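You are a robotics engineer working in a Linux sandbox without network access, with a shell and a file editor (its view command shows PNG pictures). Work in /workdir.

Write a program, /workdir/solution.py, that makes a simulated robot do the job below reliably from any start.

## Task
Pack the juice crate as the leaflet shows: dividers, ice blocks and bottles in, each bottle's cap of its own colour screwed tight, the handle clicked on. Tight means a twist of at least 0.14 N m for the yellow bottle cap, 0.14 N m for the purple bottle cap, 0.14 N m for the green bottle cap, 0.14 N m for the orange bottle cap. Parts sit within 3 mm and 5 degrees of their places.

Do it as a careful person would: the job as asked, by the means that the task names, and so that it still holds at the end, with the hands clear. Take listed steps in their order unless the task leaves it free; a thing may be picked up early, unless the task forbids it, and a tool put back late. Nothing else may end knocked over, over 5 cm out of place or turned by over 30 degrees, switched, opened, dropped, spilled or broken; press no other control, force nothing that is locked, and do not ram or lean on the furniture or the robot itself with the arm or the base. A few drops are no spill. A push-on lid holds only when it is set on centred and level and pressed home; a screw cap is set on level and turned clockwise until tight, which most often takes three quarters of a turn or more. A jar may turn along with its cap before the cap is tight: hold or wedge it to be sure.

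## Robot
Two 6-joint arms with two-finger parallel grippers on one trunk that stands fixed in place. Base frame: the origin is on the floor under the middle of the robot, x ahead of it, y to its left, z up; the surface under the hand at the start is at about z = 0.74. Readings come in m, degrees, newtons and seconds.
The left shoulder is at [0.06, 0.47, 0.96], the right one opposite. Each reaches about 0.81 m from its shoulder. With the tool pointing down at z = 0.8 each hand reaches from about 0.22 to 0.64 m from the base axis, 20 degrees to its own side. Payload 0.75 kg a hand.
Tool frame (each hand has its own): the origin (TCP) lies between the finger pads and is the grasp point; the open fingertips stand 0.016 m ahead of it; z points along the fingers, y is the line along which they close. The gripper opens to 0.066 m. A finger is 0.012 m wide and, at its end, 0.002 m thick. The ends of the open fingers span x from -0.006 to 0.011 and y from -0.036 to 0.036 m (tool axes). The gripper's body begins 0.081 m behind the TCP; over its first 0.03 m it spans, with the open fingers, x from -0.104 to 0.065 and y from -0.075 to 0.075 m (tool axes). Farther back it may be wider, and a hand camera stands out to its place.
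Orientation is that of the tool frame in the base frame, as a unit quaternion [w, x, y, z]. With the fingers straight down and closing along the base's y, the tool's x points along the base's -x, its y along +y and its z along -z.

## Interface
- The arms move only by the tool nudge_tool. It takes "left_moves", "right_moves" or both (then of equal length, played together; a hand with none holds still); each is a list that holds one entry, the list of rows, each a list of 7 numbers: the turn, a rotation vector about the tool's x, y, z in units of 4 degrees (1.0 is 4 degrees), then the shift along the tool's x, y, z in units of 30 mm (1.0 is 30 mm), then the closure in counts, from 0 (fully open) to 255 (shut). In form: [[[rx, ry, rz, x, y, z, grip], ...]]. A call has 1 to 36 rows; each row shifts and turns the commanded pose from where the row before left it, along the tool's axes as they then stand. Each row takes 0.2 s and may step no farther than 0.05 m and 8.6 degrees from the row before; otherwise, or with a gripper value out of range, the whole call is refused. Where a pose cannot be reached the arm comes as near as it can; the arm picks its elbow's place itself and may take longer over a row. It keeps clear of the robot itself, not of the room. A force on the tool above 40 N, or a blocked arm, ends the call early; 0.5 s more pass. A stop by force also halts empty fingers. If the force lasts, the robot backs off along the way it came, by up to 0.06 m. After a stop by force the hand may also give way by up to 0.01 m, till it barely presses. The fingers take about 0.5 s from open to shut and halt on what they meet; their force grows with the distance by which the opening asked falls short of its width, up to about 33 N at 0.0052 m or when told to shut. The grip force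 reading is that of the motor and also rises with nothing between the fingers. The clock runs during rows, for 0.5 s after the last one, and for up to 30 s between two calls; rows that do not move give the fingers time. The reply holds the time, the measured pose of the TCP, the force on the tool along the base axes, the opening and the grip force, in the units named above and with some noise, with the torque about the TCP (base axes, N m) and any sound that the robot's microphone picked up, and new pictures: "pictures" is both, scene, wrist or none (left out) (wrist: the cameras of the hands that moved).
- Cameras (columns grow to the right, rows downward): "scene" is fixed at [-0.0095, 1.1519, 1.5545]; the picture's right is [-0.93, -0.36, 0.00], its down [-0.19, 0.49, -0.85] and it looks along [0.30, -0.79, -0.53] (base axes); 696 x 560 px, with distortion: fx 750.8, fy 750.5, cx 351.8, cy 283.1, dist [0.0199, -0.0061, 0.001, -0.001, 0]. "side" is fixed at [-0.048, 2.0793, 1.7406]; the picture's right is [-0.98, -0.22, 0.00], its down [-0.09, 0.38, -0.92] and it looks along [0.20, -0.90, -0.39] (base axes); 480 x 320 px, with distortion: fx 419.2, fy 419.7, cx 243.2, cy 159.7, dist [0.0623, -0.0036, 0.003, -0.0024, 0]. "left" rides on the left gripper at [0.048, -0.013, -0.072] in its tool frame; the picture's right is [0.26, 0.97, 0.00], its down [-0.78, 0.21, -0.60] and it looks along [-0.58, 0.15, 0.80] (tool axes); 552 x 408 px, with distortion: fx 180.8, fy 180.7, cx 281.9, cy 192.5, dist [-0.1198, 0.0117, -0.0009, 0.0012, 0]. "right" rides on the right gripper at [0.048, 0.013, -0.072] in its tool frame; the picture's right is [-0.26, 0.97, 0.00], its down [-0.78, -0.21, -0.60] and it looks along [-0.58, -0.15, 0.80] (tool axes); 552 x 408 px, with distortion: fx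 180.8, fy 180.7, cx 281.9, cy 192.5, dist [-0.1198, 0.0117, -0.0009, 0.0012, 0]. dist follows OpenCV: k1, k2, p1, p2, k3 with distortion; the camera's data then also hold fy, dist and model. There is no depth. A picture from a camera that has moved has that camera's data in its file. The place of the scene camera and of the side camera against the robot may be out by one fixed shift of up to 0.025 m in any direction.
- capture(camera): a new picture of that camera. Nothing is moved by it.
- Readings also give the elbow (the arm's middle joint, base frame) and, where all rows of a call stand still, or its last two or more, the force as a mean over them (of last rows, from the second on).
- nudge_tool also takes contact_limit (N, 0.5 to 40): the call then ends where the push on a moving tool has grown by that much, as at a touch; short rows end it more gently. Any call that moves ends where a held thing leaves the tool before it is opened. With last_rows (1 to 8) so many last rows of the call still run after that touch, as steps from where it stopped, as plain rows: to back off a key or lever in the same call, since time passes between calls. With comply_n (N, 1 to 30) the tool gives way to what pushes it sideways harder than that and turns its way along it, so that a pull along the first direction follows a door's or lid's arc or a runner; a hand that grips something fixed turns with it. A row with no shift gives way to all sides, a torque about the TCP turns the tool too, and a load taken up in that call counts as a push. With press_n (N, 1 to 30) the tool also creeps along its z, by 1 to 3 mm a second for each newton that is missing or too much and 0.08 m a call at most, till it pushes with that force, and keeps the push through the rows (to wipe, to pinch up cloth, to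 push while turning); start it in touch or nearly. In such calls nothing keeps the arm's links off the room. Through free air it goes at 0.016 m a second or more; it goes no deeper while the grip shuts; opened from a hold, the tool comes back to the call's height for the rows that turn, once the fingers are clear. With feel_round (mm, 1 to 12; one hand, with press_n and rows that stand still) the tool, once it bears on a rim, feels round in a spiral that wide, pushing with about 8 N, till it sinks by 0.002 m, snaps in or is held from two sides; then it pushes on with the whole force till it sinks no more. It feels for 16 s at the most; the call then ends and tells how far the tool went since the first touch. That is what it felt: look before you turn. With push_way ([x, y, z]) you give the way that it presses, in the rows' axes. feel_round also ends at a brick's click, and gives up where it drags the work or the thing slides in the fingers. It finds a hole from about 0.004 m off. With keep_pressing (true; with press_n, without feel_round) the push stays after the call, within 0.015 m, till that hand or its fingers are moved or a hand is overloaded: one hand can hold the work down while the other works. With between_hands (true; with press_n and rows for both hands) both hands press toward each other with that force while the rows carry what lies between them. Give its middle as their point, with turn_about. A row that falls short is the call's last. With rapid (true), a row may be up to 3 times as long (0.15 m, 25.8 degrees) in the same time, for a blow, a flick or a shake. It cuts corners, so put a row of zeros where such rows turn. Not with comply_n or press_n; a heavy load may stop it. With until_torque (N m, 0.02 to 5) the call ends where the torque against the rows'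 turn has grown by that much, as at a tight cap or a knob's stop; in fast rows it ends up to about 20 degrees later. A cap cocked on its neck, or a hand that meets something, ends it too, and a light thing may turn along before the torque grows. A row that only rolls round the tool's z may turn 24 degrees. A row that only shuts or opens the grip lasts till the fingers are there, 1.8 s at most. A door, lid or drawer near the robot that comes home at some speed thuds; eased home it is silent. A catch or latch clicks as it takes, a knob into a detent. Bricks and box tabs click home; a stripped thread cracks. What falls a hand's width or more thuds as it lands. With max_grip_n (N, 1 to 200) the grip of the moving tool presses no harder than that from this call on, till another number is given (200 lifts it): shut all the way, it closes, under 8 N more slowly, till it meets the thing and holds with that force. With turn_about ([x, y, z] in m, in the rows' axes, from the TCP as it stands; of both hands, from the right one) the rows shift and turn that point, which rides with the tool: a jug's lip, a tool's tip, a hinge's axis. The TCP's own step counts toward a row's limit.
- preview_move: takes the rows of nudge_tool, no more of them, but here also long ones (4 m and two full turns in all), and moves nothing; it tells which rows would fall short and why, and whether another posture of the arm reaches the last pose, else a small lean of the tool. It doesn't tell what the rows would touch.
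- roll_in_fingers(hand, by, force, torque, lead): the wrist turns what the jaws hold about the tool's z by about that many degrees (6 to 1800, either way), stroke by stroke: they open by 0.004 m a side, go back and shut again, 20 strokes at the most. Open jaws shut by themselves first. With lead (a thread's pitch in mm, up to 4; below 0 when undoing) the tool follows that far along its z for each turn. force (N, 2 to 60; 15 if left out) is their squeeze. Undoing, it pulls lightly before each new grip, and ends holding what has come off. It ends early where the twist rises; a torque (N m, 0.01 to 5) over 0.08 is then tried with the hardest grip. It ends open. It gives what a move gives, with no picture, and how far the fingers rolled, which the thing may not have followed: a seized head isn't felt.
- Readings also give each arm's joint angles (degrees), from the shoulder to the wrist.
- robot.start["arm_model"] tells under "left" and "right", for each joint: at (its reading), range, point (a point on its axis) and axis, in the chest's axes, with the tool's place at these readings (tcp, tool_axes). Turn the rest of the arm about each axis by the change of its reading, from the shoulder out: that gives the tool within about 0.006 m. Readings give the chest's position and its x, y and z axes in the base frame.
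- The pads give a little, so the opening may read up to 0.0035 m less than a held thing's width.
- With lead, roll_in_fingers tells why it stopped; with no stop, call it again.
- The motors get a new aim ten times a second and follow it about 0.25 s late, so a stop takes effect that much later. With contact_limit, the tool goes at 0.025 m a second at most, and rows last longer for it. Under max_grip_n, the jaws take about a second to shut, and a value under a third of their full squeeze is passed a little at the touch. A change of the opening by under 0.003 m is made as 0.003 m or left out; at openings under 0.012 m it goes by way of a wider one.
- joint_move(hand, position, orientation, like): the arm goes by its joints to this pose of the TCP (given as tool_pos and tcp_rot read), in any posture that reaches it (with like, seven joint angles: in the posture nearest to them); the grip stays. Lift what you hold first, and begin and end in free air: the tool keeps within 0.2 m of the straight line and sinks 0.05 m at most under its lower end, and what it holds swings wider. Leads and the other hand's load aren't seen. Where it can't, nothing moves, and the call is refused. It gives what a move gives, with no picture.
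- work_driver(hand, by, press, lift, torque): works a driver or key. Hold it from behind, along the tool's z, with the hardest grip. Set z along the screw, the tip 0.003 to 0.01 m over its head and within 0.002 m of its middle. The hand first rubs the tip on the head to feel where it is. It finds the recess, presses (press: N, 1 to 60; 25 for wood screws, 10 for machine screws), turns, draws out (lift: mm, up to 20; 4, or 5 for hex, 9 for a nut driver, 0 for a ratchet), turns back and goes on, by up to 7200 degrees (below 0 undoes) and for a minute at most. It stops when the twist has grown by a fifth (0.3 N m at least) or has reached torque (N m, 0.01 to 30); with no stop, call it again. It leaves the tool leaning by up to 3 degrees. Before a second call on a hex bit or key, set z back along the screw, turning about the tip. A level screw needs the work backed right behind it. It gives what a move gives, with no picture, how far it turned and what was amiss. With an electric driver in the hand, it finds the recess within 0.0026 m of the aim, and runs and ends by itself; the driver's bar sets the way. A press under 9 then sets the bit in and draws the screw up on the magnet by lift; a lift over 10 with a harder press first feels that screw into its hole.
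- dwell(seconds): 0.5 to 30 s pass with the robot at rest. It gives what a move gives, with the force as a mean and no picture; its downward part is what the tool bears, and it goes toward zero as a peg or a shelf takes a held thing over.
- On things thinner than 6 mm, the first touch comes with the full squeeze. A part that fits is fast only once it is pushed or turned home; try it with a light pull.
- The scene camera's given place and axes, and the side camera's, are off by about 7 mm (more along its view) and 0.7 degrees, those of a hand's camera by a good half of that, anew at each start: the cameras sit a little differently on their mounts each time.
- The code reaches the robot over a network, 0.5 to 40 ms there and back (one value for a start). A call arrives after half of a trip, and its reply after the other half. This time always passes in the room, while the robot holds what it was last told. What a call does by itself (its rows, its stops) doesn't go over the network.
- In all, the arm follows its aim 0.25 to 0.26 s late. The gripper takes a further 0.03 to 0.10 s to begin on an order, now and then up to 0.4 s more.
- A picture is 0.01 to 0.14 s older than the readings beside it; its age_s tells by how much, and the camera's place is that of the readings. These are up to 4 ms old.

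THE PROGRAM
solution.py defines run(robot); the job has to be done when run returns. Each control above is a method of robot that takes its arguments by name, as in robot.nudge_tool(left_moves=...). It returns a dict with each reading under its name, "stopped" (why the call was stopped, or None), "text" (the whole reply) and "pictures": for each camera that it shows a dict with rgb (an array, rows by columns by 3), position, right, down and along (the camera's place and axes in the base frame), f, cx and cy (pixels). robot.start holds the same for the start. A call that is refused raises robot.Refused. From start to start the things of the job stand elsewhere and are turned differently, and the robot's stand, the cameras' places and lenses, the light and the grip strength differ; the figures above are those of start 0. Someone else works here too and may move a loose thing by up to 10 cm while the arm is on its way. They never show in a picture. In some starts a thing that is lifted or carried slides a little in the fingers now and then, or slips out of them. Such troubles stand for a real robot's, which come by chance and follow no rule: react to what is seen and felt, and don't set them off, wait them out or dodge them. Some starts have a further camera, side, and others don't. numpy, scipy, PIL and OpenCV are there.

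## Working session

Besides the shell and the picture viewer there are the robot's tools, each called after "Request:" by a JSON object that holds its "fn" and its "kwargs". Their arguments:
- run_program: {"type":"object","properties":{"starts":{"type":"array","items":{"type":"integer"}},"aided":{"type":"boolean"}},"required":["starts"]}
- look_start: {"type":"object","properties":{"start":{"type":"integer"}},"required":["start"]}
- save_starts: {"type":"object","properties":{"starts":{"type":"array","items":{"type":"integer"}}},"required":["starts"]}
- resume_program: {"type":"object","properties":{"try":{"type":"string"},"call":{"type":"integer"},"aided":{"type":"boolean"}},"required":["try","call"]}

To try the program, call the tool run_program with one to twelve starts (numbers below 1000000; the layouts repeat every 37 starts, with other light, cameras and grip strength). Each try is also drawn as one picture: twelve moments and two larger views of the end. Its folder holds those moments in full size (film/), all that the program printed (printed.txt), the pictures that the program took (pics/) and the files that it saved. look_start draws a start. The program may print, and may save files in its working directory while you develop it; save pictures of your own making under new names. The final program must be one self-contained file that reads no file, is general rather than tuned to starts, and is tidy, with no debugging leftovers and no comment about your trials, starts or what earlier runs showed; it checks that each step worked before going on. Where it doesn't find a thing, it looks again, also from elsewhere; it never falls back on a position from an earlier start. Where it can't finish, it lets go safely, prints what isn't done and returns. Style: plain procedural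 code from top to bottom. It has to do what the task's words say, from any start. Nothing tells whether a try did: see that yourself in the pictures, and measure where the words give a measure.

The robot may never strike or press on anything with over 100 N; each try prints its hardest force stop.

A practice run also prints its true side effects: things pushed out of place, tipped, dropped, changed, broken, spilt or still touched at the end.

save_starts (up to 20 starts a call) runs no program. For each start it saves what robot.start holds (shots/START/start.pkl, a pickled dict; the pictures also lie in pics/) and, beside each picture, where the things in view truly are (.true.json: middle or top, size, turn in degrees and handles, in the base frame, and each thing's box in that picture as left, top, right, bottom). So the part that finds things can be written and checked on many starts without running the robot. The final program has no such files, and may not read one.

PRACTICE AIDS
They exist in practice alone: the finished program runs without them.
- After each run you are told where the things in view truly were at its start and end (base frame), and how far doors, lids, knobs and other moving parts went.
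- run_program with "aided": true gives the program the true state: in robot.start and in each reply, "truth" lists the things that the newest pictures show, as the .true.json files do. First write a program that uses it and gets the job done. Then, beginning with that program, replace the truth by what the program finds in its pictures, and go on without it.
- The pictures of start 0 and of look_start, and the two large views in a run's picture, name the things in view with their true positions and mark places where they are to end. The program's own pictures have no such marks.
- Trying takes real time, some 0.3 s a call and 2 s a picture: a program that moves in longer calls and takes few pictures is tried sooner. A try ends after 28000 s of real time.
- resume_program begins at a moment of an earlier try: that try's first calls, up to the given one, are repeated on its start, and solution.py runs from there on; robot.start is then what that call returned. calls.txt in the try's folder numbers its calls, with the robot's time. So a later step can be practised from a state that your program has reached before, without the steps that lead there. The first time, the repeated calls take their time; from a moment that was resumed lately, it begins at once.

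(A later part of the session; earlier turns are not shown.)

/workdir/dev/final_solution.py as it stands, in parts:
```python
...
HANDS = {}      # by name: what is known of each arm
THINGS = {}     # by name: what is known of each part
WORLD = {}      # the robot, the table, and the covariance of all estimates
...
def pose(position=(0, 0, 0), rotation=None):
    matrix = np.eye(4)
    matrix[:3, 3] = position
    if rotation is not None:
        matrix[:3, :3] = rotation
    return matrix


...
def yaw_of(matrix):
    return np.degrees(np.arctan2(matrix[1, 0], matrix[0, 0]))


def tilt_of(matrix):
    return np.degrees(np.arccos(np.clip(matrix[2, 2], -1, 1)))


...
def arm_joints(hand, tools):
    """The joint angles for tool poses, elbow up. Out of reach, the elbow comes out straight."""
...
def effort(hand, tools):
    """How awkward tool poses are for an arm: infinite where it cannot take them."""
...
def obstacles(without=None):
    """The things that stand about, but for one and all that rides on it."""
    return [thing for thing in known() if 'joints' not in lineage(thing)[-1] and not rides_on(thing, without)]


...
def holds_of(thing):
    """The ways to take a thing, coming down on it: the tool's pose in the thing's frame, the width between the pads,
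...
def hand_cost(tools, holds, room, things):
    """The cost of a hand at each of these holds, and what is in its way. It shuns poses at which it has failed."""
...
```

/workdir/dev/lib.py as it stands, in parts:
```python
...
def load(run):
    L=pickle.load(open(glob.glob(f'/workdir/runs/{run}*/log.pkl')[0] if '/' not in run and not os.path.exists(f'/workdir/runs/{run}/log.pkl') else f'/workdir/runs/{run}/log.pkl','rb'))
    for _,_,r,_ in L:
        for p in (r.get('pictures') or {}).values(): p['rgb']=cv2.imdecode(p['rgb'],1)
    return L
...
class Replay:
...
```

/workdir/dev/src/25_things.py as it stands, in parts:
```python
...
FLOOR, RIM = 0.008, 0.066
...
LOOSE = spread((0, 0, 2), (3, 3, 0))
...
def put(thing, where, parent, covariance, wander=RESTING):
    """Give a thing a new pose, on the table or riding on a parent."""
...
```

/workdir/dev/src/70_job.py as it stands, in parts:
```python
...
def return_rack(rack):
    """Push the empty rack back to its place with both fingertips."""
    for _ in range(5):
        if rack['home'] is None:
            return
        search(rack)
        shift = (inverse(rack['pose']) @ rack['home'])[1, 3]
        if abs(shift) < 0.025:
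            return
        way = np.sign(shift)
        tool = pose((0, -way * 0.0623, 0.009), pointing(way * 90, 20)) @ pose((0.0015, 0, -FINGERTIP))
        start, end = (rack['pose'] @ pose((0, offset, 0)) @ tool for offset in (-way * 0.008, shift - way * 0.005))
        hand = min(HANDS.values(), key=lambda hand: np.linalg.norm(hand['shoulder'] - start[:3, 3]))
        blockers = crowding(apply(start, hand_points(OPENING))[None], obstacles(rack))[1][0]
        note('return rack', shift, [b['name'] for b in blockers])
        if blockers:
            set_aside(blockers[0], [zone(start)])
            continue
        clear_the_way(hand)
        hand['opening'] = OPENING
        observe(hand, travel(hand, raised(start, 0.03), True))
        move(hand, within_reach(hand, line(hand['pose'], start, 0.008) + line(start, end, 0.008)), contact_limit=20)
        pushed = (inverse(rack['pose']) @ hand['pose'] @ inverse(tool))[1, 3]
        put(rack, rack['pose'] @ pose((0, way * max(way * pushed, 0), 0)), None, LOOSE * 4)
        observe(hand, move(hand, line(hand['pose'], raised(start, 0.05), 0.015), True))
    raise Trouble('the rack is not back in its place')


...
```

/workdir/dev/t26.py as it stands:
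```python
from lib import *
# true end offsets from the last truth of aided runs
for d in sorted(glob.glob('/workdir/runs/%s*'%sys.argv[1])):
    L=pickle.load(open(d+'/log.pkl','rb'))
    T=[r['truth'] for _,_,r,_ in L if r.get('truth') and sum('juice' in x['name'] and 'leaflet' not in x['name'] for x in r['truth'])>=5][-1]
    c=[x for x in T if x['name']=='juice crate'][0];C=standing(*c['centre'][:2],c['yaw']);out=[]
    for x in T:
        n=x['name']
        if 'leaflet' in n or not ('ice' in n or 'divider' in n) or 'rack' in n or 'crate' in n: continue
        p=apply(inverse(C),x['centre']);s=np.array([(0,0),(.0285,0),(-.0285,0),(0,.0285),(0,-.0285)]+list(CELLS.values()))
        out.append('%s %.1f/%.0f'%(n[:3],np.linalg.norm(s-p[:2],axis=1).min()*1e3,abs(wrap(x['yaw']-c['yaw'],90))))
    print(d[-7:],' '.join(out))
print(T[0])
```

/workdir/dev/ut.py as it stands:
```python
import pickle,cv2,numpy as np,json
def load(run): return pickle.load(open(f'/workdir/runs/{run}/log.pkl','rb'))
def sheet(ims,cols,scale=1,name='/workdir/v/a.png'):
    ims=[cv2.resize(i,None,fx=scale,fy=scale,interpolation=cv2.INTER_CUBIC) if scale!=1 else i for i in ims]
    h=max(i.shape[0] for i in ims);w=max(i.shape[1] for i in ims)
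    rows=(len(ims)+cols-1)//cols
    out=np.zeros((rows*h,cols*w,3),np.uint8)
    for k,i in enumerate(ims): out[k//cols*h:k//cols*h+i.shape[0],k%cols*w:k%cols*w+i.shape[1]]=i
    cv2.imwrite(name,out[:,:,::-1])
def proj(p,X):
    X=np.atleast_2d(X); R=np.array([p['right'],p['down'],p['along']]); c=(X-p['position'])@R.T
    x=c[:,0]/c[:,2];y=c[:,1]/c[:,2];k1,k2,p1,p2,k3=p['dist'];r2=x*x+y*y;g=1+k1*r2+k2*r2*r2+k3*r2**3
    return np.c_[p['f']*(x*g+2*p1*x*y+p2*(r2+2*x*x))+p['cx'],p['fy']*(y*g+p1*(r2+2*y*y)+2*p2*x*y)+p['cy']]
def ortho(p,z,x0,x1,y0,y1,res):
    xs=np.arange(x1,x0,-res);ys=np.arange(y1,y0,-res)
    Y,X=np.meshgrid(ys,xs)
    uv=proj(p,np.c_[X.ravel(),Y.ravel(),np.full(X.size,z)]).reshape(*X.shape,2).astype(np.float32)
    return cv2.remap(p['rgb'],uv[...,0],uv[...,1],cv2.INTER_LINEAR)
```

Request:
{"fn": "run_program", "kwargs": {"starts": [201,209,206,124,205,207], "aided": true}}

```text
start 201: the program ran to its end; ended at 2020 s after 799 calls; force stops 0; side effects: none; picture: runs/043_start201/film.png
truly, at the start (base frame, m): juice crate middle [0.564, -0.091, 0.78], turned -89.0 degrees; short divider middle [0.456, 0.183, 0.775], turned -57.0 degrees; short divider middle [0.491, 0.206, 0.775], turned -57.0 degrees; long divider middle [0.526, 0.229, 0.775], turned -57.0 degrees; ice block middle [0.428, -0.065, 0.792], turned 48.0 degrees; ice block middle [0.344, 0.045, 0.792], turned -14.0 degrees; lemon juice bottle middle [0.469, -0.478, 0.8], turned 96.0 degrees; beetroot juice bottle middle [0.681, -0.062, 0.8], turned 123.0 degrees; apple juice bottle middle [0.673, -0.296, 0.8], turned -63.0 degrees; carrot juice bottle middle [0.484, -0.336, 0.8], turned -41.0 degrees; yellow bottle cap middle [0.379, -0.442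, 0.748], turned 72.0 degrees; purple bottle cap middle [0.597, -0.289, 0.748], turned 152.0 degrees; green bottle cap middle [0.46, 0.079, 0.748], turned 175.0 degrees; orange bottle cap middle [0.362, -0.167, 0.748], turned -111.0 degrees; carrying handle middle [0.484, 0.371, 0.804], turned 19.0 degrees; divider rack middle [0.491, 0.206, 0.751], turned -57.0 degrees
truly, at the end (base frame, m): juice crate middle [0.4, 0.008, 0.78], turned -107.0 degrees; short divider middle [0.408, 0.034, 0.777], turned -17.0 degrees; short divider middle [0.392, -0.019, 0.777], turned -16.0 degrees; long divider middle [0.401, 0.007, 0.777], turned -107.0 degrees; ice block middle [0.427, 0.001, 0.8], turned -17.0 degrees; ice block middle [0.373, 0.017, 0.8], turned 73.0 degrees; lemon juice bottle middle [0.412, -0.055, 0.808], turned 162.0 degrees; beetroot juice bottle middle [0.444, 0.055, 0.808], turned -108.0 degrees; apple juice bottle middle [0.356, -0.038, 0.808], turned -16.0 degrees; carrot juice bottle middle [0.389, 0.07, 0.808], turned -18.0 degrees; yellow bottle cap middle [0.412, -0.055, 0.863], turned -2.0 degrees; purple bottle cap middle [0.444, 0.055, 0.863], turned -106.0 degrees; green bottle cap middle [0.356, -0.038, 0.863], turned 74.0 degrees; orange bottle cap middle [0.389, 0.07, 0.863], turned -35.0 degrees; carrying handle middle [0.4, 0.008, 0.871], turned -107.0 degrees; divider rack middle [0.491, 0.206, 0.751], turned -57.0 degrees
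Trying again, as the right arm was stopped on its way.
Trying again, as the orange bottle is not where it was.
Trying again, as the purple bottle is not where it was.
Trying again, as the handle is out of reach.
Trying again, as the handle is out of reach.
Trying again, as the handle is out of reach.
Trying again, as the handle is out of reach.
Trying again, as the handle is out of reach.
Trying again, as the handle is out of reach.
Trying again, as the handle is out of reach.
Trying again, as the handle is out of reach.
Stopped, as the handle is out of reach. Not done: click the handle on.
calls 801 wall 1704

start 209: the program ran to its end; ended at 1534 s after 605 calls; force stops 0; side effects: none; picture: runs/043_start209/film.png
truly, at the start (base frame, m): juice crate middle [0.562, 0.024, 0.78], turned 159.0 degrees; short divider middle [0.562, 0.206, 0.775], turned -71.0 degrees; short divider middle [0.602, 0.22, 0.775], turned -71.0 degrees; long divider middle [0.641, 0.234, 0.775], turned -71.0 degrees; ice block middle [0.504, 0.354, 0.792], turned -111.0 degrees; ice block middle [0.475, 0.272, 0.792], turned -137.0 degrees; lemon juice bottle middle [0.357, -0.398, 0.8], turned 91.0 degrees; beetroot juice bottle middle [0.578, -0.131, 0.8], turned 176.0 degrees; apple juice bottle middle [0.484, -0.41, 0.8], turned 39.0 degrees; carrot juice bottle middle [0.486, -0.305, 0.8], turned -24.0 degrees; yellow bottle cap middle [0.48, 0.173, 0.748], turned -9.0 degrees; purple bottle cap middle [0.654, -0.175, 0.748], turned 16.0 degrees; green bottle cap middle [0.349, -0.045, 0.748], turned 116.0 degrees; orange bottle cap middle [0.498, -0.21, 0.748], turned 41.0 degrees; carrying handle middle [0.536, 0.476, 0.804], turned 12.0 degrees
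truly, at the end (base frame, m): juice crate middle [0.392, 0.01, 0.78], turned 80.0 degrees; short divider middle [0.396, 0.037, 0.777], turned -9.0 degrees; short divider middle [0.387, -0.018, 0.777], turned -10.0 degrees; long divider middle [0.391, 0.01, 0.777], turned -100.0 degrees; ice block middle [0.365, 0.014, 0.8], turned -100.0 degrees; ice block middle [0.422, 0.005, 0.8], turned -100.0 degrees; lemon juice bottle middle [0.373, 0.07, 0.808], turned 80.0 degrees; beetroot juice bottle middle [0.353, -0.041, 0.808], turned 170.0 degrees; apple juice bottle middle [0.429, 0.062, 0.808], turned -10.0 degrees; carrot juice bottle middle [0.409, -0.051, 0.808], turned -11.0 degrees; yellow bottle cap middle [0.373, 0.07, 0.863], turned -44.0 degrees; purple bottle cap middle [0.353, -0.041, 0.863], turned 10.0 degrees; green bottle cap middle [0.429, 0.062, 0.863], turned -161.0 degrees; orange bottle cap middle [0.409, -0.051, 0.863], turned 127.0 degrees; carrying handle middle [0.392, 0.01, 0.87], turned -99.0 degrees
calls 607 wall 1225

start 206: the program ran to its end; ended at 1472 s after 549 calls; force stops 0; side effects: none; picture: runs/043_start206/film.png
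truly, at the start (base frame, m): juice crate middle [0.484, 0.04, 0.78], turned -114.0 degrees; short divider middle [0.567, 0.275, 0.775], turned -111.0 degrees; short divider middle [0.607, 0.26, 0.775], turned -111.0 degrees; long divider middle [0.646, 0.245, 0.775], turned -111.0 degrees; ice block middle [0.602, 0.499, 0.792], turned -64.0 degrees; ice block middle [0.385, 0.267, 0.792], turned -51.0 degrees; lemon juice bottle middle [0.477, -0.369, 0.8], turned -87.0 degrees; beetroot juice bottle middle [0.564, -0.25, 0.8], turned 169.0 degrees; apple juice bottle middle [0.643, -0.039, 0.8], turned 169.0 degrees; carrot juice bottle middle [0.58, -0.338, 0.8], turned 159.0 degrees; yellow bottle cap middle [0.363, -0.273, 0.748], turned -102.0 degrees; purple bottle cap middle [0.481, -0.145, 0.748], turned -23.0 degrees; green bottle cap middle [0.404, 0.362, 0.748], turned 171.0 degrees; orange bottle cap middle [0.337, -0.453, 0.748], turned -166.0 degrees; carrying handle middle [0.404, 0.421, 0.804], turned 1.0 degrees
truly, at the end (base frame, m): juice crate middle [0.34, 0.005, 0.78], turned -124.0 degrees; short divider middle [0.356, 0.028, 0.777], turned 146.0 degrees; short divider middle [0.324, -0.019, 0.777], turned -34.0 degrees; long divider middle [0.341, 0.004, 0.777], turned 56.0 degrees; ice block middle [0.365, -0.012, 0.8], turned -124.0 degrees; ice block middle [0.316, 0.02, 0.8], turned 56.0 degrees; lemon juice bottle middle [0.332, -0.058, 0.808], turned -35.0 degrees; beetroot juice bottle middle [0.396, 0.035, 0.808], turned 143.0 degrees; apple juice bottle middle [0.285, -0.027, 0.808], turned -125.0 degrees; carrot juice bottle middle [0.349, 0.068, 0.808], turned 147.0 degrees; yellow bottle cap middle [0.332, -0.058,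 0.863], turned -41.0 degrees; purple bottle cap middle [0.396, 0.035, 0.863], turned 1.0 degrees; green bottle cap middle [0.285, -0.027, 0.863], turned -11.0 degrees; orange bottle cap middle [0.349, 0.068, 0.863], turned -45.0 degrees; carrying handle middle [0.34, 0.005, 0.87], turned -125.0 degrees; divider rack middle [0.602, 0.26, 0.751], turned -111.0 degrees
calls 551 wall 1229

start 124: the program ran to its end; ended at 1514 s after 609 calls; force stops 0; side effects: none; picture: runs/043_start124/film.png
truly, at the start (base frame, m): juice crate middle [0.551, -0.198, 0.78], turned -1.0 degrees; short divider middle [0.553, 0.18, 0.775], turned -102.0 degrees; short divider middle [0.594, 0.171, 0.775], turned -102.0 degrees; long divider middle [0.635, 0.162, 0.775], turned -102.0 degrees; ice block middle [0.426, -0.038, 0.792], turned -31.0 degrees; ice block middle [0.375, 0.082, 0.792], turned 32.0 degrees; lemon juice bottle middle [0.431, -0.398, 0.8], turned -129.0 degrees; beetroot juice bottle middle [0.36, -0.286, 0.8], turned 119.0 degrees; apple juice bottle middle [0.7, -0.344, 0.8], turned -147.0 degrees; carrot juice bottle middle [0.531, -0.443, 0.8], turned 7.0 degrees; yellow bottle cap middle [0.556, 0.033, 0.748], turned 11.0 degrees; purple bottle cap middle [0.383, -0.128, 0.748], turned 17.0 degrees; green bottle cap middle [0.326, -0.004, 0.748], turned 66.0 degrees; orange bottle cap middle [0.359, -0.387, 0.748], turned -89.0 degrees; carrying handle middle [0.507, 0.357, 0.804], turned 32.0 degrees
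truly, at the end (base frame, m): juice crate middle [0.334, 0.01, 0.78], turned -106.0 degrees; short divider middle [0.342, 0.037, 0.777], turned -16.0 degrees; short divider middle [0.326, -0.016, 0.777], turned -16.0 degrees; long divider middle [0.333, 0.011, 0.777], turned -106.0 degrees; ice block middle [0.362, 0.002, 0.8], turned -16.0 degrees; ice block middle [0.307, 0.017, 0.8], turned -16.0 degrees; lemon juice bottle middle [0.323, 0.072, 0.808], turned -106.0 degrees; beetroot juice bottle middle [0.29, -0.035, 0.808], turned -16.0 degrees; apple juice bottle middle [0.378, 0.056, 0.808], turned -106.0 degrees; carrot juice bottle middle [0.346, -0.052, 0.808], turned 72.0 degrees; yellow bottle cap middle [0.323, 0.072, 0.863], turned 58.0 degrees; purple bottle cap middle [0.29, -0.035, 0.863], turned 34.0 degrees; green bottle cap middle [0.378, 0.056, 0.863], turned 115.0 degrees; orange bottle cap middle [0.346, -0.052, 0.863], turned -3.0 degrees; carrying handle middle [0.334, 0.01, 0.87], turned -107.0 degrees
Trying again, as the green bottle is not where it was.
Trying again, as the orange cap is not where it was.
Trying again, as the orange cap is not where it was.
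calls 611 wall 1223

start 205: the program ran to its end; ended at 1403 s after 552 calls; force stops 0; side effects: none; picture: runs/043_start205/film.png
truly, at the start (base frame, m): juice crate middle [0.508, -0.026, 0.78], turned -85.0 degrees; short divider middle [0.477, 0.242, 0.775], turned -90.0 degrees; short divider middle [0.519, 0.242, 0.775], turned -90.0 degrees; long divider middle [0.561, 0.243, 0.775], turned -90.0 degrees; ice block middle [0.372, -0.172, 0.792], turned -12.0 degrees; ice block middle [0.314, 0.26, 0.792], turned -20.0 degrees; lemon juice bottle middle [0.619, -0.238, 0.8], turned 55.0 degrees; beetroot juice bottle middle [0.676, -0.43, 0.8], turned -147.0 degrees; apple juice bottle middle [0.449, -0.377, 0.8], turned -70.0 degrees; carrot juice bottle middle [0.319, -0.338, 0.8], turned -76.0 degrees; yellow bottle cap middle [0.524, -0.211, 0.748], turned 72.0 degrees; purple bottle cap middle [0.448, -0.238, 0.748], turned 36.0 degrees; green bottle cap middle [0.367, 0.119, 0.748], turned 10.0 degrees; orange bottle cap middle [0.364, 0.026, 0.748], turned 73.0 degrees; carrying handle middle [0.448, 0.414, 0.804], turned 3.0 degrees; divider rack middle [0.519, 0.242, 0.751], turned -90.0 degrees
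truly, at the end (base frame, m): juice crate middle [0.342, 0.013, 0.78], turned -120.0 degrees; short divider middle [0.355, 0.037, 0.777], turned -30.0 degrees; short divider middle [0.328, -0.011, 0.777], turned -30.0 degrees; long divider middle [0.341, 0.013, 0.777], turned -120.0 degrees; ice block middle [0.316, 0.028, 0.8], turned -30.0 degrees; ice block middle [0.367, -0.001, 0.8], turned -29.0 degrees; lemon juice bottle middle [0.345, 0.075, 0.808], turned 59.0 degrees; beetroot juice bottle middle [0.288, -0.023, 0.808], turned -120.0 degrees; apple juice bottle middle [0.394, 0.048, 0.808], turned -118.0 degrees; carrot juice bottle middle [0.338, -0.05, 0.808], turned -31.0 degrees; yellow bottle cap middle [0.345, 0.075, 0.863], turned 31.0 degrees; purple bottle cap middle [0.288, -0.023, 0.863], turned -48.0 degrees; green bottle cap middle [0.394, 0.048, 0.863], turned -40.0 degrees; orange bottle cap middle [0.338, -0.05, 0.863], turned 165.0 degrees; carrying handle middle [0.342, 0.013, 0.87], turned -120.0 degrees; divider rack middle [0.519, 0.243, 0.751], turned -90.0 degrees
calls 554 wall 1183

start 207: the program ran to its end; ended at 1404 s after 535 calls; force stops 0; side effects: none; picture: runs/043_start207/film.png
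truly, at the start (base frame, m): juice crate middle [0.514, -0.019, 0.78], turned -161.0 degrees; short divider middle [0.552, 0.278, 0.775], turned -107.0 degrees; short divider middle [0.592, 0.266, 0.775], turned -107.0 degrees; long divider middle [0.632, 0.253, 0.775], turned -107.0 degrees; ice block middle [0.335, 0.184, 0.792], turned -100.0 degrees; ice block middle [0.336, 0.277, 0.792], turned 6.0 degrees; lemon juice bottle middle [0.492, -0.332, 0.8], turned 96.0 degrees; beetroot juice bottle middle [0.585, -0.278, 0.8], turned 31.0 degrees; apple juice bottle middle [0.408, -0.343, 0.8], turned -177.0 degrees; carrot juice bottle middle [0.609, -0.186, 0.8], turned 179.0 degrees; yellow bottle cap middle [0.4, -0.2, 0.748], turned 132.0 degrees; purple bottle cap middle [0.318, -0.387, 0.748], turned -36.0 degrees; green bottle cap middle [0.418, 0.266, 0.748], turned -47.0 degrees; orange bottle cap middle [0.282, -0.247, 0.748], turned -65.0 degrees; carrying handle middle [0.436, 0.472, 0.804], turned -7.0 degrees; divider rack middle [0.592, 0.266, 0.751], turned -107.0 degrees
truly, at the end (base frame, m): juice crate middle [0.355, 0.015, 0.78], turned -118.0 degrees; short divider middle [0.368, 0.04, 0.777], turned -28.0 degrees; short divider middle [0.341, -0.011, 0.777], turned 152.0 degrees; long divider middle [0.355, 0.015, 0.777], turned -118.0 degrees; ice block middle [0.33, 0.028, 0.8], turned -28.0 degrees; ice block middle [0.38, 0.001, 0.8], turned -28.0 degrees; lemon juice bottle middle [0.353, -0.049, 0.808], turned 151.0 degrees; beetroot juice bottle middle [0.408, 0.053, 0.808], turned 62.0 degrees; apple juice bottle middle [0.302, -0.021, 0.808], turned -119.0 degrees; carrot juice bottle middle [0.355, 0.079, 0.808],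 turned -119.0 degrees; yellow bottle cap middle [0.353, -0.049, 0.863], turned 80.0 degrees; purple bottle cap middle [0.408, 0.053, 0.863], turned 85.0 degrees; green bottle cap middle [0.302, -0.021, 0.863], turned -73.0 degrees; orange bottle cap middle [0.355, 0.079, 0.863], turned -152.0 degrees; carrying handle middle [0.355, 0.015, 0.87], turned -118.0 degrees; divider rack middle [0.59, 0.267, 0.751], turned -106.0 degrees
Trying again, as the yellow bottle has slipped out.
calls 537 wall 1173
```

```bash
cd /workdir/runs/043_start201; grep -n "STEP\|TROUBLE\|slide\|crate effort\|stopp\|blocked" notes.txt | cut -c1-170 | head -60; echo; awk '/STEP click/{f=1} f' notes.txt | cut -c1-190 | head -50
```

```text
14:12 40s STEP put the first short divider in
15:12 40s slide crate right 36.5 [0.38 0.01] 91.1 91.1 ['first ice block', 'second ice block', 'green cap', 'second ice block']
22:22 71s slide crate left 15.5 [0.38 0.01] 91.1 91.1 ['second ice block', 'green cap']
29:32 96s slide crate right 6.1 [0.38 0.01] 91 91.1 ['green cap']
37:45 124s slide crate right 0.6 [0.38 0.01] 90.9 91.1 []
42:54 147s crate effort 2.89 0.302 [382.6 8.8] 90.6
52:72 182s STEP put the second short divider in
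62:89 213s STEP put the long divider in
72:106 243s STEP push the rack back
73:106 243s STEP put the first ice block in
88:127 299s STEP put the second ice block in
106:162 380s STEP put the green bottle in
116:176 415s STEP put the yellow bottle in
126:192 450s STEP put the purple bottle in
133:202 468s stopped in row 14 (right hand): the arm was blocked; the commanded pose is now the measured one
134:202 468s TROUBLE the right arm was stopped on its way
145:224 511s STEP put the orange bottle in
150:225 516s TROUBLE the orange bottle is not where it was
160:240 546s STEP screw the green cap tight
201:314 762s STEP screw the yellow cap tight
243:385 999s STEP screw the purple cap tight
251:392 1016s TROUBLE the purple bottle is not where it was
288:460 1294s STEP screw the orange cap tight
289:460 1294s slide crate right 21.6 [0.40 0.01] 67.1 82.1 []
294:472 1318s crate effort 5.18 0.302 [404.2 4.9] 78.6
329:536 1516s STEP set the green bottle straight
338:550 1549s STEP set the yellow bottle straight
342:552 1556s STEP set the purple bottle straight
346:555 1570s STEP set the orange bottle straight
350:557 1578s STEP click the handle on
362:581 1620s TROUBLE the handle is out of reach
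373:603 1660s TROUBLE the handle is out of reach
384:626 1697s TROUBLE the handle is out of reach
396:654 1748s TROUBLE the handle is out of reach
410:681 1799s TROUBLE the handle is out of reach
422:711 1852s TROUBLE the handle is out of reach
436:741 1906s TROUBLE the handle is out of reach
450:777 1966s TROUBLE the handle is out of reach
461:797 2010s TROUBLE the handle is out of reach

557 1578s STEP click the handle on
557 1578s plan handle ('left', np.float64(1.4), 20, [])
558 1583s reach handle left support 0.976 156 off 0.506 0.13
561 1587s down [-0.2 1.3 -0.1]
562 1588s grip 21.1 [-0.1 1.4 0.1]
563 1589s lifted 1 40.2 [0.1 -0.6 -0.5 1.4 0.1 -0.4]
564 1596s watch 5.28 [461.8 -129.8 910.2] [-0.64 0.64 -0.42]
567 1602s line up 2.25 [0.1 -0.2 0.2 0.9 -1.8 84.5] 0.895 0.914
574 1610s line up 0.819 [0.1 0.7 -0.2 -0.4 0.4 19.1] 0.923 0.906
576 1612s lowered [-0.0 -0.3 -0.2 -0.1 -0.3 8.8] [4.5 -4.5 1.1] True 0.962
578 1616s lowered [0.27 0.07 -0.09 0.46 0.38 0.47] [-1.5 1.4 -1.4] True 0.92
581 1620s SET False [0.1 -0.1 0.0 0.0 0.1 1.0] 0.936
581 1620s TROUBLE the handle is out of reach
581 1620s plan handle ('right', np.float64(0.9), 20, [])
583 1629s reach handle right support 0.785 108 off 0.129 0.263
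586 1633s down [3.5 -0.4 2.7]
590 1637s grip 21.1 [2.1 0.2 2.7]
591 1639s lifted 0.985 39 [-0.0 1.6 -0.1 -4.7 -0.3 3.7]
592 1641s watch 4.99 [307.4 122.5 946.1] [0.71 -0.41 -0.57]
595 1648s line up 2.16 [0.0 -0.4 -0.0 1.0 -1.8 82.3] 0.668 0.736
598 1651s line up 1.19 [0.0 0.1 0.1 0.6 -0.9 18.5] 0.869 0.713
600 1655s lowered [-0.05 0.26 0.03 -0.80 -0.49 0.28] [-0.3 0.7 3.7] True 0.91
603 1660s SET False [0.3 0.1 -0.2 0.0 0.0 1.5] 0.798
603 1660s TROUBLE the handle is out of reach
603 1660s plan handle ('right', np.float64(0.9), 20, [])
605 1665s reach handle right support 0.807 131 off 0.245 0.0778
608 1670s down [1.2 0.8 -0.6]
612 1674s grip 21.1 [2.2 0.5 3.4]
613 1676s lifted 0.977 38.9 [0.1 1.3 0.1 -3.8 -0.1 3.4]
614 1678s watch 4.97 [307.6 122.5 946.1] [0.71 -0.41 -0.57]
617 1684s line up 1.39 [-0.2 -0.6 -0.1 1.2 -0.4 81.2] 0.659 0.763
621 1689s line up 0.854 [-0.1 -0.0 -0.1 0.8 0.0 18.5] 0.925 0.725
623 1693s lowered [0.09 0.12 0.10 -0.85 -0.64 0.84] [-1.4 -2.5 1.3] True 0.775
626 1697s SET False [0.4 -0.0 -0.1 0.0 0.1 1.4] 0.806
626 1697s TROUBLE the handle is out of reach
628 1707s plan handle ('right', np.float64(0.9), 20, [])
629 1713s reach handle right support 0.892 91.1 off 0.227 0.089
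632 1717s down [-0.66 -0.14 -1.00]
633 1718s grip 21.1 [-0.38 -0.27 0.53]
634 1720s lifted 0.951 39.6 [-0.04 0.46 -0.04 -0.80 -0.35 -0.27]
635 1722s watch 5 [307.6 122.7 946.1] [0.71 -0.41 -0.57]
638 1728s line up 1.88 [-0.0 -0.6 0.1 1.8 -0.4 80.4] 0.709 0.731
645 1736s line up 1.46 [-0.2 0.3 -0.1 -1.2 -0.6 22.4] 0.905 0.748
649 1740s line up 0.355 [0.3 0.1 -0.0 0.3 0.2 19.7] 0.938 0.749
651 1744s lowered [0.04 0.34 -0.05 0.10 -0.89 0.95] [0.40 -0.30 -0.60] True 0.814
654 1748s SET False [0.4 -0.0 -0.3 0.0 0.0 1.1] 0.796
654 1748s TROUBLE the handle is out of reach
656 1757s plan handle ('right', np.float64(0.9), 20, [])
657 1763s reach handle right support 0.947 85 off 0.209 0.0847
660 1767s down [-0.63 -0.06 0.33]
```

```bash
cd /workdir/dev; python t52.py 043 2>&1 | head -20; python t51.py 043; python t26.py 043 | head -6
```

```text
after roll 24 tool mean [-0.01  0.02] sd [0.4  0.44] | outward mean [ 0.01 -0.03]
first check 24 tool mean [ 0.13 -0.11] sd [0.52 0.41] | outward mean [ 0.14 -0.01]
after squaring 36 tool mean [ 0.1  -0.04] sd [0.5 0.5] | outward mean [0.04 0.16]
left 47 tool mean [ 0.11 -0.06] sd [0.51 0.47] | outward mean [0.05 0.09]
right 37 tool mean [ 0.02 -0.02] sd [0.44 0.44] | outward mean [0.08 0.01]
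('043_start206', 518, 'purple bottle') [ 0.46 -1.29 -1.14 -0.75  1.    1.    1.    0.59  0.    0.38  0.88]
('043_start205', 491, 'green bottle') [-1.28 -0.38 -0.69  1.14  1.    1.    1.    0.87  0.    0.12  0.91]
('043_start124', 572, 'purple bottle') [ 0.86 -0.9   1.24 -0.01  1.    1.    0.    0.79  0.    0.07  0.78]
('043_start124', 447, 'purple bottle') [-1.19 -0.06 -0.98 -0.68  0.    0.    0.    0.48  0.    0.02  0.85]
('043_start206', 505, 'purple bottle') [ 0.89 -0.61 -0.37 -1.02  0.    1.    1.    0.54  0.    0.35  0.85]
('043_start209', 310, 'green bottle') [-0.37  0.98  0.37  0.99  0.    0.    1.    0.88  0.    0.05  0.89]
('043_start207', 480, 'orange bottle') [ 1.03 -0.14  0.4   0.96  1.    0.    1.    0.46  0.    0.05  0.76]
('043_start207', 501, 'purple bottle') [ 0.88 -0.55 -0.04 -1.03  0.    1.    1.    0.78  0.    0.36  0.87]
tilt 0.0026550893026734213 cap off 0.08648627987876314
tart124 sho 0.4/0 sho 1.4/0 lon 1.4/0 ice 0.6/0 ice 0.9/0 lem 0.9/0 bee 2.1/0 app 1.3/0 car 0.7/2
tart201 sho 1.3/0 sho 0.4/1 lon 1.4/0 ice 1.4/0 ice 0.7/0 lem 1.4/1 bee 0.8/1 app 0.2/1 car 0.9/1
tart205 sho 1.4/0 sho 0.7/0 lon 1.0/0 ice 1.5/0 ice 0.4/1 lem 1.8/1 bee 1.2/0 app 1.2/2 car 0.6/1
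tart206 sho 0.6/0 sho 0.4/0 lon 1.4/0 ice 1.7/0 ice 1.0/0 lem 0.3/1 bee 1.4/3 app 0.8/1 car 0.8/1
tart207 sho 0.4/0 sho 1.0/0 lon 0.0/0 ice 0.4/0 ice 0.6/0 lem 0.5/1 bee 1.5/0 app 1.4/1 car 1.6/1
tart209 sho 1.4/1 sho 0.1/0 lon 1.0/0 ice 1.4/0 ice 1.9/0 lem 1.4/0 bee 1.1/0 app 1.3/0 car 1.2/1Traceback (most recent call last):
  File "/workdir/dev/t51.py", line 14, in <module>
    R=L[g[0]+1][3]['hands'][h]['pose'];o0,y0=off(g[0]-1,name);o1,y1=off(j,name);cap=L[g[0]][3]['things'][name]['pose']
        ~^^^
IndexError: list index out of range
```

```bash
cd /workdir/runs/043_start201; sed -n 126,145p notes.txt | cut -c1-190; echo ...; sed -n 243,296p notes.txt | cut -c1-190; ls state_*; cd /workdir/dev; cat lib.py
```

```text
192 450s STEP put the purple bottle in
192 450s plan purple bottle ('right', np.float64(6.2), 51, [])
192 450s aside purple bottle right 8.36 [0.38 -0.27] []
193 454s reach purple bottle right support 0.762 30.4 off 1.5 0.976
196 458s down [3.5 0.3 1.5]
200 463s grip 30.9 [-2.8 -0.3 -0.4]
201 464s lifted 0.781 30.3 [0.6 0.0 0.4 0.0 -1.7 -1.0]
202 468s stopped in row 14 (right hand): the arm was blocked; the commanded pose is now the measured one
202 468s TROUBLE the right arm was stopped on its way
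205 474s put down purple bottle [1.3 3.1 -0.7] 0.496
207 478s plan purple bottle ('right', np.float64(1.5), 30, [])
208 483s reach purple bottle right support 0.734 49 off 0.737 0.253
211 487s down [0.59 -0.14 -0.09]
212 488s grip 30.9 [-0.79 0.58 -0.77]
213 490s lifted 0.762 38.8 [0.0 1.1 -9.1 -2.5 0.1 -2.0]
214 495s line up 1.73 [-0.2 0.2 -1.8 -0.1 0.9 117.1] 0.708 0.815
220 502s line up 1.76 [-0.6 -1.0 -0.1 1.6 -0.6 65.4] 0.558 0.907
221 507s lowered [-0.2 -0.3 0.3 2.1 -1.4 0.7] [-0.4 0.8 -1.5] False 0.692
224 511s PACKED purple bottle [-0.3 -0.2 -3.1 1.1 0.2 -0.3] 0.786 39.4
224 511s STEP put the orange bottle in
...
385 999s STEP screw the purple cap tight
385 999s plan purple cap ('right', np.float64(1.4), 30, [])
386 1004s hollow 0.998 0.786
386 1004s reach purple cap right support 1 35.6 off 0.626 0
389 1008s down [-0.08 0.17 0.13]
390 1009s grip 38.1 [-0.02 0.78 0.30]
391 1010s lifted 1 22.8 [0.6 -0.0 0.0 0.1 -0.5 1.0]
392 1016s gone [('crate', '0.49 0.54 31')]
392 1016s TROUBLE the purple bottle is not where it was
394 1028s put down purple cap [1.7 1.2 0.3] 0.398
397 1037s found crate [393.8 -6.0 740.0] None 0.798 8.54e-07 was [394.0 -5.8]
397 1037s plan purple cap ('right', np.float64(1.5), 30, [])
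398 1043s hollow 0.994 0.795
398 1043s reach purple cap right support 0.973 36.8 off 0.195 0
401 1047s down [-0.64 -0.26 -0.47]
402 1048s grip 38.1 [-0.37 -0.07 -0.16]
403 1049s lifted 1 23.3 [-0.64 -0.89 0.03 -0.15 0.04 -0.16]
404 1055s line up 1.2 [0.0 0.2 -1.4 0.0 -0.8 25.3] 0.914 0.757
409 1060s line up 0.557 [0.1 -0.6 -0.6 -0.1 0.3 15.0] 0.794 0.725
410 1063s lowered [-0.7 -0.4 -0.1 1.1 -0.5 1.4] [-1.4 -1.7 5.2] False 1
413 1067s SET ON [0.29 -0.54 0.00 -0.07 -0.34 0.32] 0.933
415 1078s reach purple cap left support 1 21.7 off 0.493 0.09
418 1082s down [-0.2 0.2 -2.1]
420 1132s rolled 270 7 None None [-2.6 0.6 9.7] 9.22 143 0.0581
422 1138s SCREWED [0.2 -0.0 -0.0 0.0 -0.0 112.1] 1
423 1139s reach purple cap left support 0.97 20.6 off 0.18 0.326
426 1143s down [0.58 0.38 -0.77]
427 1195s rolled 270 5 None None [0.0 -0.0 7.9] 7.95 105 0.0656
429 1199s SCREWED [0.1 0.2 -0.0 0.1 -0.0 110.4] 1
430 1201s reach purple cap left support 1 19 off 0.229 0.286
433 1205s down [1.1 0.0 -0.3]
434 1237s rolled 174 4 the twist at the wrist rose to the torque asked for None [-0.0 1.9 12.5] 7.83 17.8 0.066
436 1240s SCREWED [0.0 -0.4 0.0 -0.1 -0.0 109.3] 1
437 1241s reach purple cap left support 0.946 21.1 off 0.541 0.161
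440 1246s down [1.7 0.9 2.4]
444 1263s rolled 6 2 the twist at the wrist rose to the torque asked for None [0.4 2.0 12.8] -4.62 33.6 0.0588
446 1266s SCREWED [-0.1 0.6 -0.0 0.2 0.0 107.5] 0.876
447 1270s gauge purple bottle [58.2 -27.1 8.0] 0.228 0.944 0.904
448 1274s gauge purple bottle [58.1 -27.1 8.0] 0.717 1 0.814
448 1274s square purple bottle [0.0 0.0 0.7 1.1 1.4 0.0] 0.814
449 1275s reach purple cap left support 0.889 18 off 0.158 0.00306
452 1280s down [1.7 -0.8 2.0]
459 1290s gauge purple bottle [57.7 -27.1 8.0] -0.511 1 0.878
460 1294s gauge purple bottle [57.6 -27.1 8.0] -0.325 0.947 0.635
460 1294s square purple bottle [-0.0 0.0 -0.3 0.6 1.4 0.0] 0.635
460 1294s STEP screw the orange cap tight
460 1294s slide crate right 21.6 [0.40 0.01] 67.1 82.1 []
462 1305s reach crate right support 0.913 109 off 0.697 0.129
465 1310s down [0.3 1.3 -1.1]
469 1314s grip 27.5 [1.8 -0.0 1.9]
472 1318s slid [9.2 -5.1] -3.47 0.877
472 1318s crate effort 5.18 0.302 [404.2 4.9] 78.6
472 1318s plan orange cap ('right', np.float64(1.6), 30, [])
473 1323s hollow 1.05 0.795
state_106.pkl
state_12.pkl
state_127.pkl
state_162.pkl
state_176.pkl
state_192.pkl
state_224.pkl
state_240.pkl
state_314.pkl
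state_385.pkl
state_460.pkl
state_536.pkl
state_550.pkl
state_552.pkl
state_555.pkl
state_557.pkl
state_72.pkl
state_89.pkl
import glob,pickle,json,time,sys
for f in sorted(glob.glob('/workdir/dev/src/[1-8]*.py')): exec(compile(open(f).read(),f,'exec'))
from ut import sheet
np.set_printoptions(precision=2,suppress=True,linewidth=200)
def load(run):
    L=pickle.load(open(glob.glob(f'/workdir/runs/{run}*/log.pkl')[0] if '/' not in run and not os.path.exists(f'/workdir/runs/{run}/log.pkl') else f'/workdir/runs/{run}/log.pkl','rb'))
    for _,_,r,_ in L:
        for p in (r.get('pictures') or {}).values(): p['rgb']=cv2.imdecode(p['rgb'],1)
    return L
import os
class Replay:
    replay=True;Refused=RuntimeError
    def __init__(s,L): s.L=L;s.start=L[0][2];s.i=0;s.log=[0];s.last=s.start
    def __getattr__(s,name):
        def call(**kw):
            s.i+=1
            if s.i>=len(s.L)-1: raise StopIteration
            s.log.append(0);s.last=s.L[s.i][2];return s.last
        return call
def note(*a): print(WORLD['robot'].i,*[('%.4g'%x if isinstance(x,(float,np.floating)) else x) for x in a])
def note_matches(view, matches): view['matches'] = matches
def force_of(h): return 0
COL={'lemon':'yellow','beetroot':'purple','apple':'green','carrot':'orange'}
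def truth_errors(truth):
    out={}
    for t in known():
        k=t['kind'];c=[x for x in truth if 'leaflet' not in x['name'] and (dict(crate='crate',rack='rack',short='short',long='long',ice='ice',handle='handle').get(k,'#') in x['name'] or (k=='cap' and x['name']==t['name'].replace('cap','bottle cap')) or (k=='bottle' and x['name'].endswith('bottle') and COL[x['name'].split()[0]] in t['name']))]
        if not c: continue
        x=min(c,key=lambda x:np.linalg.norm(t['pose'][:2,3]-x['centre'][:2]))
        out[t['name']]=np.r_[(t['pose'][:2,3]-x['centre'][:2])*1e3,wrap(yaw_of(t['pose'])-x['yaw'],t['period']) if k!='cap' else 0]
    return out
def draw(v,scale=2,crop=None):
    im=cv2.resize(np.clip(v['rgb'],0,255).astype(np.uint8),None,fx=scale,fy=scale,interpolation=cv2.INTER_CUBIC)
    for m in v.get('matches',[]):
        e,pts,_=edge_errors(v,m); px=project(v,pts)[0]
        for p,ee,w,c in zip(px,e,m['weight'],m['counts']):
            col=(255,0,0) if w==0 else ((0,255,255) if c==0 else (0,255,0)) if abs(ee)<0.8 else (255,0,255)
            cv2.circle(im,tuple(int(x) for x in np.round(((p+0.5)*scale-0.5)*4)),3,col,-1,cv2.LINE_AA,2)
    if crop: im=im[int(crop[1]*scale):int(crop[3]*scale),int(crop[0]*scale):int(crop[2]*scale)]
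    return im
TRUTHS=pickle.load(open('/workdir/dev/truths.pkl','rb'))
_start=pickle.load(open('/workdir/shots/0/start.pkl','rb'))
def from_truth(k,edge=None):
    class R: start=_start;i=0;log=[0]
    set_up(R);ice=iter(('first ice block','second ice block'));T=TRUTHS[k]
    for x in T:
        n=x['name']
        name='crate' if n=='juice crate' else 'rack' if 'rack' in n else 'handle' if 'handle' in n else next(ice) if n=='ice block' else n.replace(' bottle','') if n.endswith('cap') else COL[n.split()[0]]+' bottle' if n.endswith('bottle') else None
        if name: put(THINGS[name],standing(*x['centre'][:2],x['yaw']),None,LOOSE)
    if THINGS['rack']['pose'] is None:
        ld=[x for x in T if x['name']=='long divider'][0];sd=[x for x in T if x['name']=='short divider'][0]
        P=standing(*ld['centre'][:2],ld['yaw'])
        if apply(inverse(P),sd['centre'])[1]>0: P=P@standing(0,0,180,0)
        put(THINGS['rack'],P@pose((0,-0.042,0)),None,LOOSE)
    ys=[y for t in known() for y in apply(t['pose'],outline(t))[:,1]];WORLD['sides']=(min(ys+[-.4]),max(ys+[.4]))
    WORLD.update(edge=edge or min(0.3,min(t['pose'][0,3] for t in known())-0.06));[widen_depth(t) for t in known()]
    for h in HANDS.values(): h['joints']=arm_joints(h,lookout(h,*LOOKOUTS[-1]))
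    refresh()
def plan_view(scale=400,extra=()):
    im=np.full((int(.65*scale),int(1.4*scale),3),255,np.uint8)
    P=lambda p:np.c_[(0.7-p[:,1])*scale,(0.8-p[:,0])*scale].astype(np.int32)
    C=dict(wood=(170,120,60),teal=(0,150,140),blue=(40,110,220),white=(200,200,200),steel=(90,90,90),green=(60,170,30),yellow=(220,200,0),purple=(140,30,130),orange=(255,120,0))
    cv2.polylines(im,[P(np.c_[WORLD['depth'],GRID[0,:,1]])],False,(200,0,0));cv2.polylines(im,[P(np.array([[WORLD['edge'],-1],[WORLD['edge'],1]]))],False,(0,0,0))
    for t in list(known())+list(extra):
        for i,s in enumerate(t['shape']['solids']):
            cv2.polylines(im,[cv2.convexHull(P(apply(t['pose'],s['edges'][:,0])))],True,C[s['colour']])
    return im
def view_at(L,i,name=None,match=True):
    """the picture of call i, with the state after it was taken in"""
    set_up(Replay(L));st=L[i+1][3];r=L[i][2];name=name or list(r['pictures'])[0]
    for n,h in HANDS.items(): h.update(st['hands'][n]);h['width']=r[n+'_width']
    for n,t in THINGS.items(): s=st['things'][n];t.update(pose=s['pose'],local=s['pose'],parent=None,lost=False)
    v=view_of(HANDS[name],r);v['matches']=[]
    for t in known() if match else ():
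        e=visible_edges(v,t,known())
        if e: v['matches'].append(find_edges(v,t,e,3))
    return v
```

View /workdir/runs/043_start201/film.png

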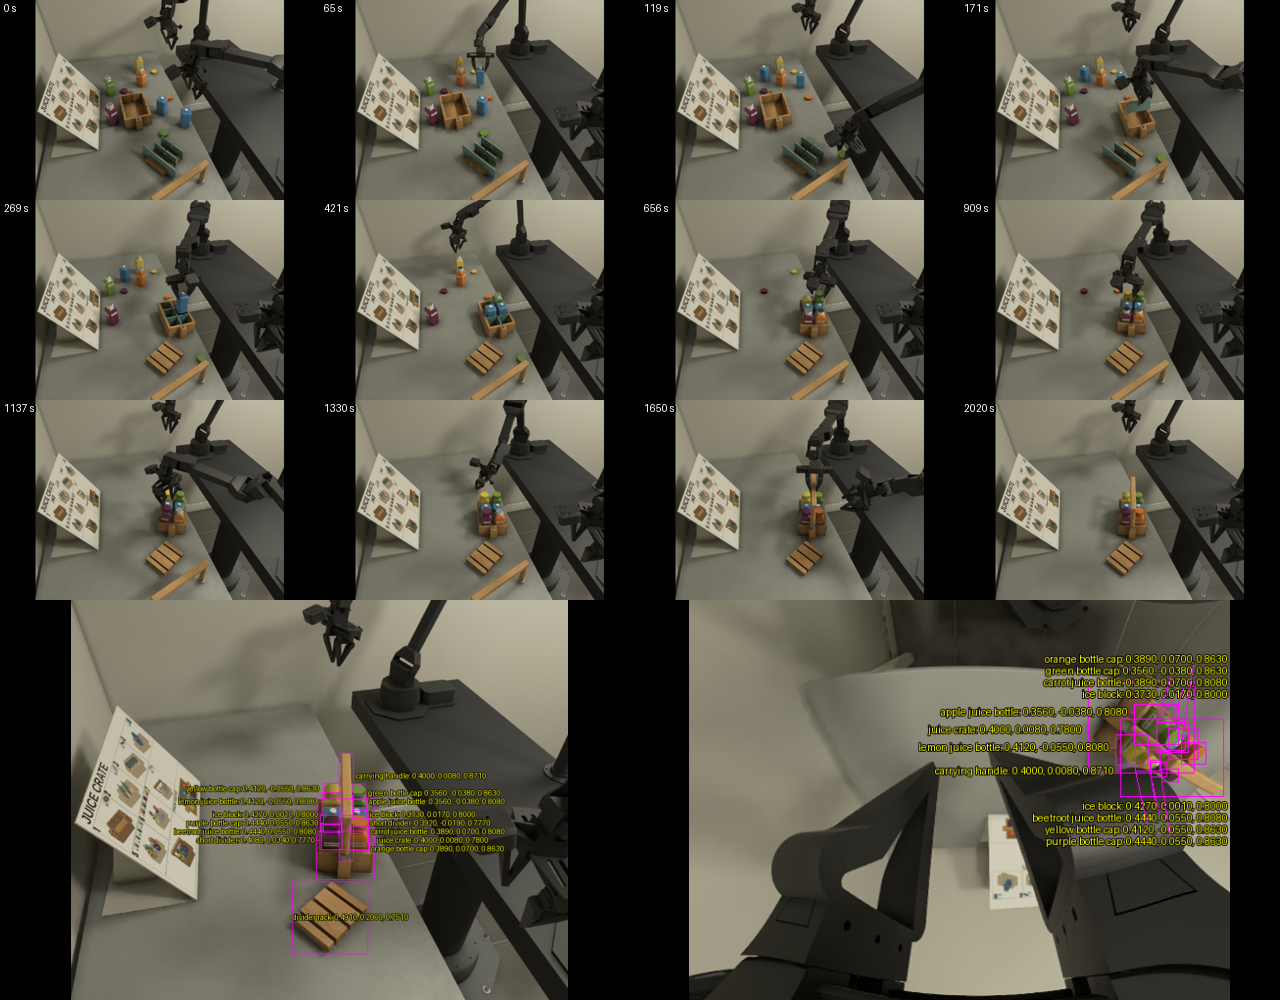

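```bash
cd /workdir/dev; cat > t54.py <<'E'
from lib import *
d='/workdir/runs/043_start201';L=load('043_start201')
h,t,w=pickle.load(open(d+'/state_557.pkl','rb'));HANDS.update(h);THINGS.update(t);R=Replay(L);WORLD.update(w,robot=R)
crate,handle=THINGS['crate'],THINGS['handle'];print(crate['pose'][:3,3],yaw_of(crate['pose']),[x['shoulder'] for x in HANDS.values()])
put(handle,crate['pose']@pose((0,0,RIM)),crate,LOOSE)
for tilt in (0,10,20):
  holds=[x for x in holds_of(handle) if abs(180-tilt-tilt_of(x['tool']))<1 and x['cost']<3]
  tools=handle['pose']@np.array([x['tool'] for x in holds])
  print(tilt,[(x['tool'][:3,3]*1e3).round().tolist() for x in holds],[x['cost'] for x in holds],hand_cost(tools,holds,0.009,obstacles(handle))[0])
  for hand in HANDS.values(): print(effort(hand,tools),arm_joints(hand,tools)[:,2])
for i in (201,202,203):
    n,kw,r,st=L[i];print(i,n,{k:v for k,v in kw.items() if 'moves' not in k},r['text'][:900].replace('\n',' | '))
E
python t54.py
```

```text
[0.4  0.01 0.74] 73.13911429528693 [array([0.06, 0.47, 0.96]), array([ 0.06, -0.47,  0.96])]
0 [[-12.0, 0.0, 126.0], [-18.0, 0.0, 126.0], [3.0, 0.0, 126.0], [-3.0, 0.0, 126.0], [18.0, 0.0, 126.0], [12.0, 0.0, 126.0]] [1.5, 1.5, 0.0, 0.0, 1.5, 1.5] [0. 0. 0. 0. 0. 0.]
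[ inf  inf  inf  inf 2.16 2.41] [11.31 11.31 28.57 23.48 37.12 34.11]
[ inf 3.83  inf  inf  inf  inf] [28.27 34.2  11.31 11.31 11.31 11.31]
10 [[-14.0, 0.0, 127.0], [-16.0, 0.0, 127.0], [1.0, 0.0, 127.0], [-1.0, 0.0, 127.0], [16.0, 0.0, 127.0], [14.0, 0.0, 127.0]] [1.6111111111111112, 1.6111111111111112, 0.1111111111111111, 0.1111111111111111, 1.6111111111111112, 1.6111111111111112] [0. 0. 0. 0. 0. 0.]
[ inf 1.93  inf 1.28  inf 0.84] [11.31 37.93 11.31 43.98 11.31 48.93]
[0.53  inf 1.13  inf 2.27  inf] [53.25 11.31 45.44 11.31 35.23 11.31]
20 [[-15.0, 0.0, 127.0], [-15.0, -0.0, 127.0], [-0.0, 0.0, 127.0], [0.0, -0.0, 127.0], [15.0, 0.0, 127.0], [15.0, -0.0, 127.0]] [1.9444444444444444, 1.9444444444444444, 0.4444444444444444, 0.4444444444444444, 1.9444444444444444, 1.9444444444444444] [0. 0. 0. 0. 0. 0.]
[ inf 0.64  inf 0.41  inf 0.24] [11.31 51.95 11.31 55.88 11.31 59.36]
[0.01  inf 0.09  inf 0.32  inf] [68.65 11.31 63.16 11.31 57.01 11.31]
201 nudge_tool {'pictures': 'wrist'} t: 464.2 | left_tool_pos: [0.295, 0.4217, 1.0318] | left_tcp_rot: [0.077, 0.158, 0.984, 0.011] | left_force: [0.1, -0.2, -0.4] | left_torque: [0.02, -0.03, 0.02] | left_width: 0.0646 | left_finger_force: 0.1 | left_joint angles: [13.2, -28.2, 0.0, 122.7, -2.0, 76.9, -4.8] | left_elbow: [-0.027, 0.49, 1.252] | right_tool_pos: [0.6776, -0.0611, 0.8746] | right_tcp_rot: [0.412, -0.258, 0.865, 0.121] | right_force: [6.3, 3.8, -5.1] | right_torque: [-0.03, 0.01, -0.02] | right_width: 0.0309 | right_finger_force: 32.8 | right_joint angles: [33.6, 60.7, 0.0, 39.7, -0.9, 28.7, 1.0] | right_elbow: [0.3021, -0.3089, 1.0551] | right joints allow a turn about the tool's z of: [170.0, -170.0] | chest position: [0.0001, -0.0001, 0.96] | chest axes: [[1.0, 0.0, -0.0001], [0.0, 1.0, 0.0], [0.0001, 0.0, 1.0]]
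202 nudge_tool {'pictures': 'wrist'} t: 467.8 | left_tool_pos: [0.295, 0.4216, 1.0318] | left_tcp_rot: [0.077, 0.158, 0.984, 0.011] | left_force: [-0.5, -0.4, -0.4] | left_torque: [0.0, 0.0, 0.0] | left_width: 0.0646 | left_finger_force: 0.1 | left_joint angles: [13.2, -28.2, 0.0, 122.7, -2.0, 76.9, -4.8] | left_elbow: [-0.027, 0.49, 1.252] | right_tool_pos: [0.4938, -0.1907, 0.8601] | right_tcp_rot: [0.321, -0.51, 0.763, 0.233] | right_force: [-2.5, -0.5, -1.1] | right_torque: [-0.01, 0.03, 0.1] | right_width: 0.0309 | right_finger_force: 32.8 | right_joint angles: [20.4, 26.9, 0.0, 105.8, 71.7, 35.5, -104.3] | right_elbow: [0.237, -0.4039, 1.201] | right joints allow a turn about the tool's z of: [280.0, -70.0] | chest position: [0.0001, -0.0001, 0.96] | chest axes: [[1.0, 0.0, 0.0], [0.0, 1.0, 0.0], [0.0, 0.0, 1.0]] | stops so far: 1 | stopped in row 14 (right hand): the arm was blocked; the commanded pose is now the measured one
203 nudge_tool {} t: 469.4 | left_tool_pos: [0.2951, 0.4216, 1.0319] | left_tcp_rot: [0.077, 0.158, 0.984, 0.011] | left_force: [-0.3, -0.6, -0.4] | left_torque: [0.06, 0.01, 0.0] | left_width: 0.0646 | left_finger_force: 0.1 | left_joint angles: [13.2, -28.2, 0.0, 122.7, -2.0, 76.9, -4.8] | left_elbow: [-0.027, 0.49, 1.252] | right_tool_pos: [0.4966, -0.1895, 0.8989] | right_tcp_rot: [0.315, -0.505, 0.769, 0.233] | right_force: [0.4, 1.6, -3.9] | right_torque: [-0.02, -0.05, -0.05] | right_width: 0.0309 | right_finger_force: 33.2 | right_joint angles: [20.6, 22.7, 0.0, 103.4, 62.6, 37.9, -92.3] | right_elbow: [0.2201, -0.4102, 1.214] | right joints allow a turn about the tool's z of: [260.0, -80.0] | chest position: [0.0001, -0.0001, 0.96] | chest axes: [[1.0, 0.0, 0.0], [0.0, 1.0, 0.0], [0.0, 0.0, 1.0]] | stops so far: 1
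```

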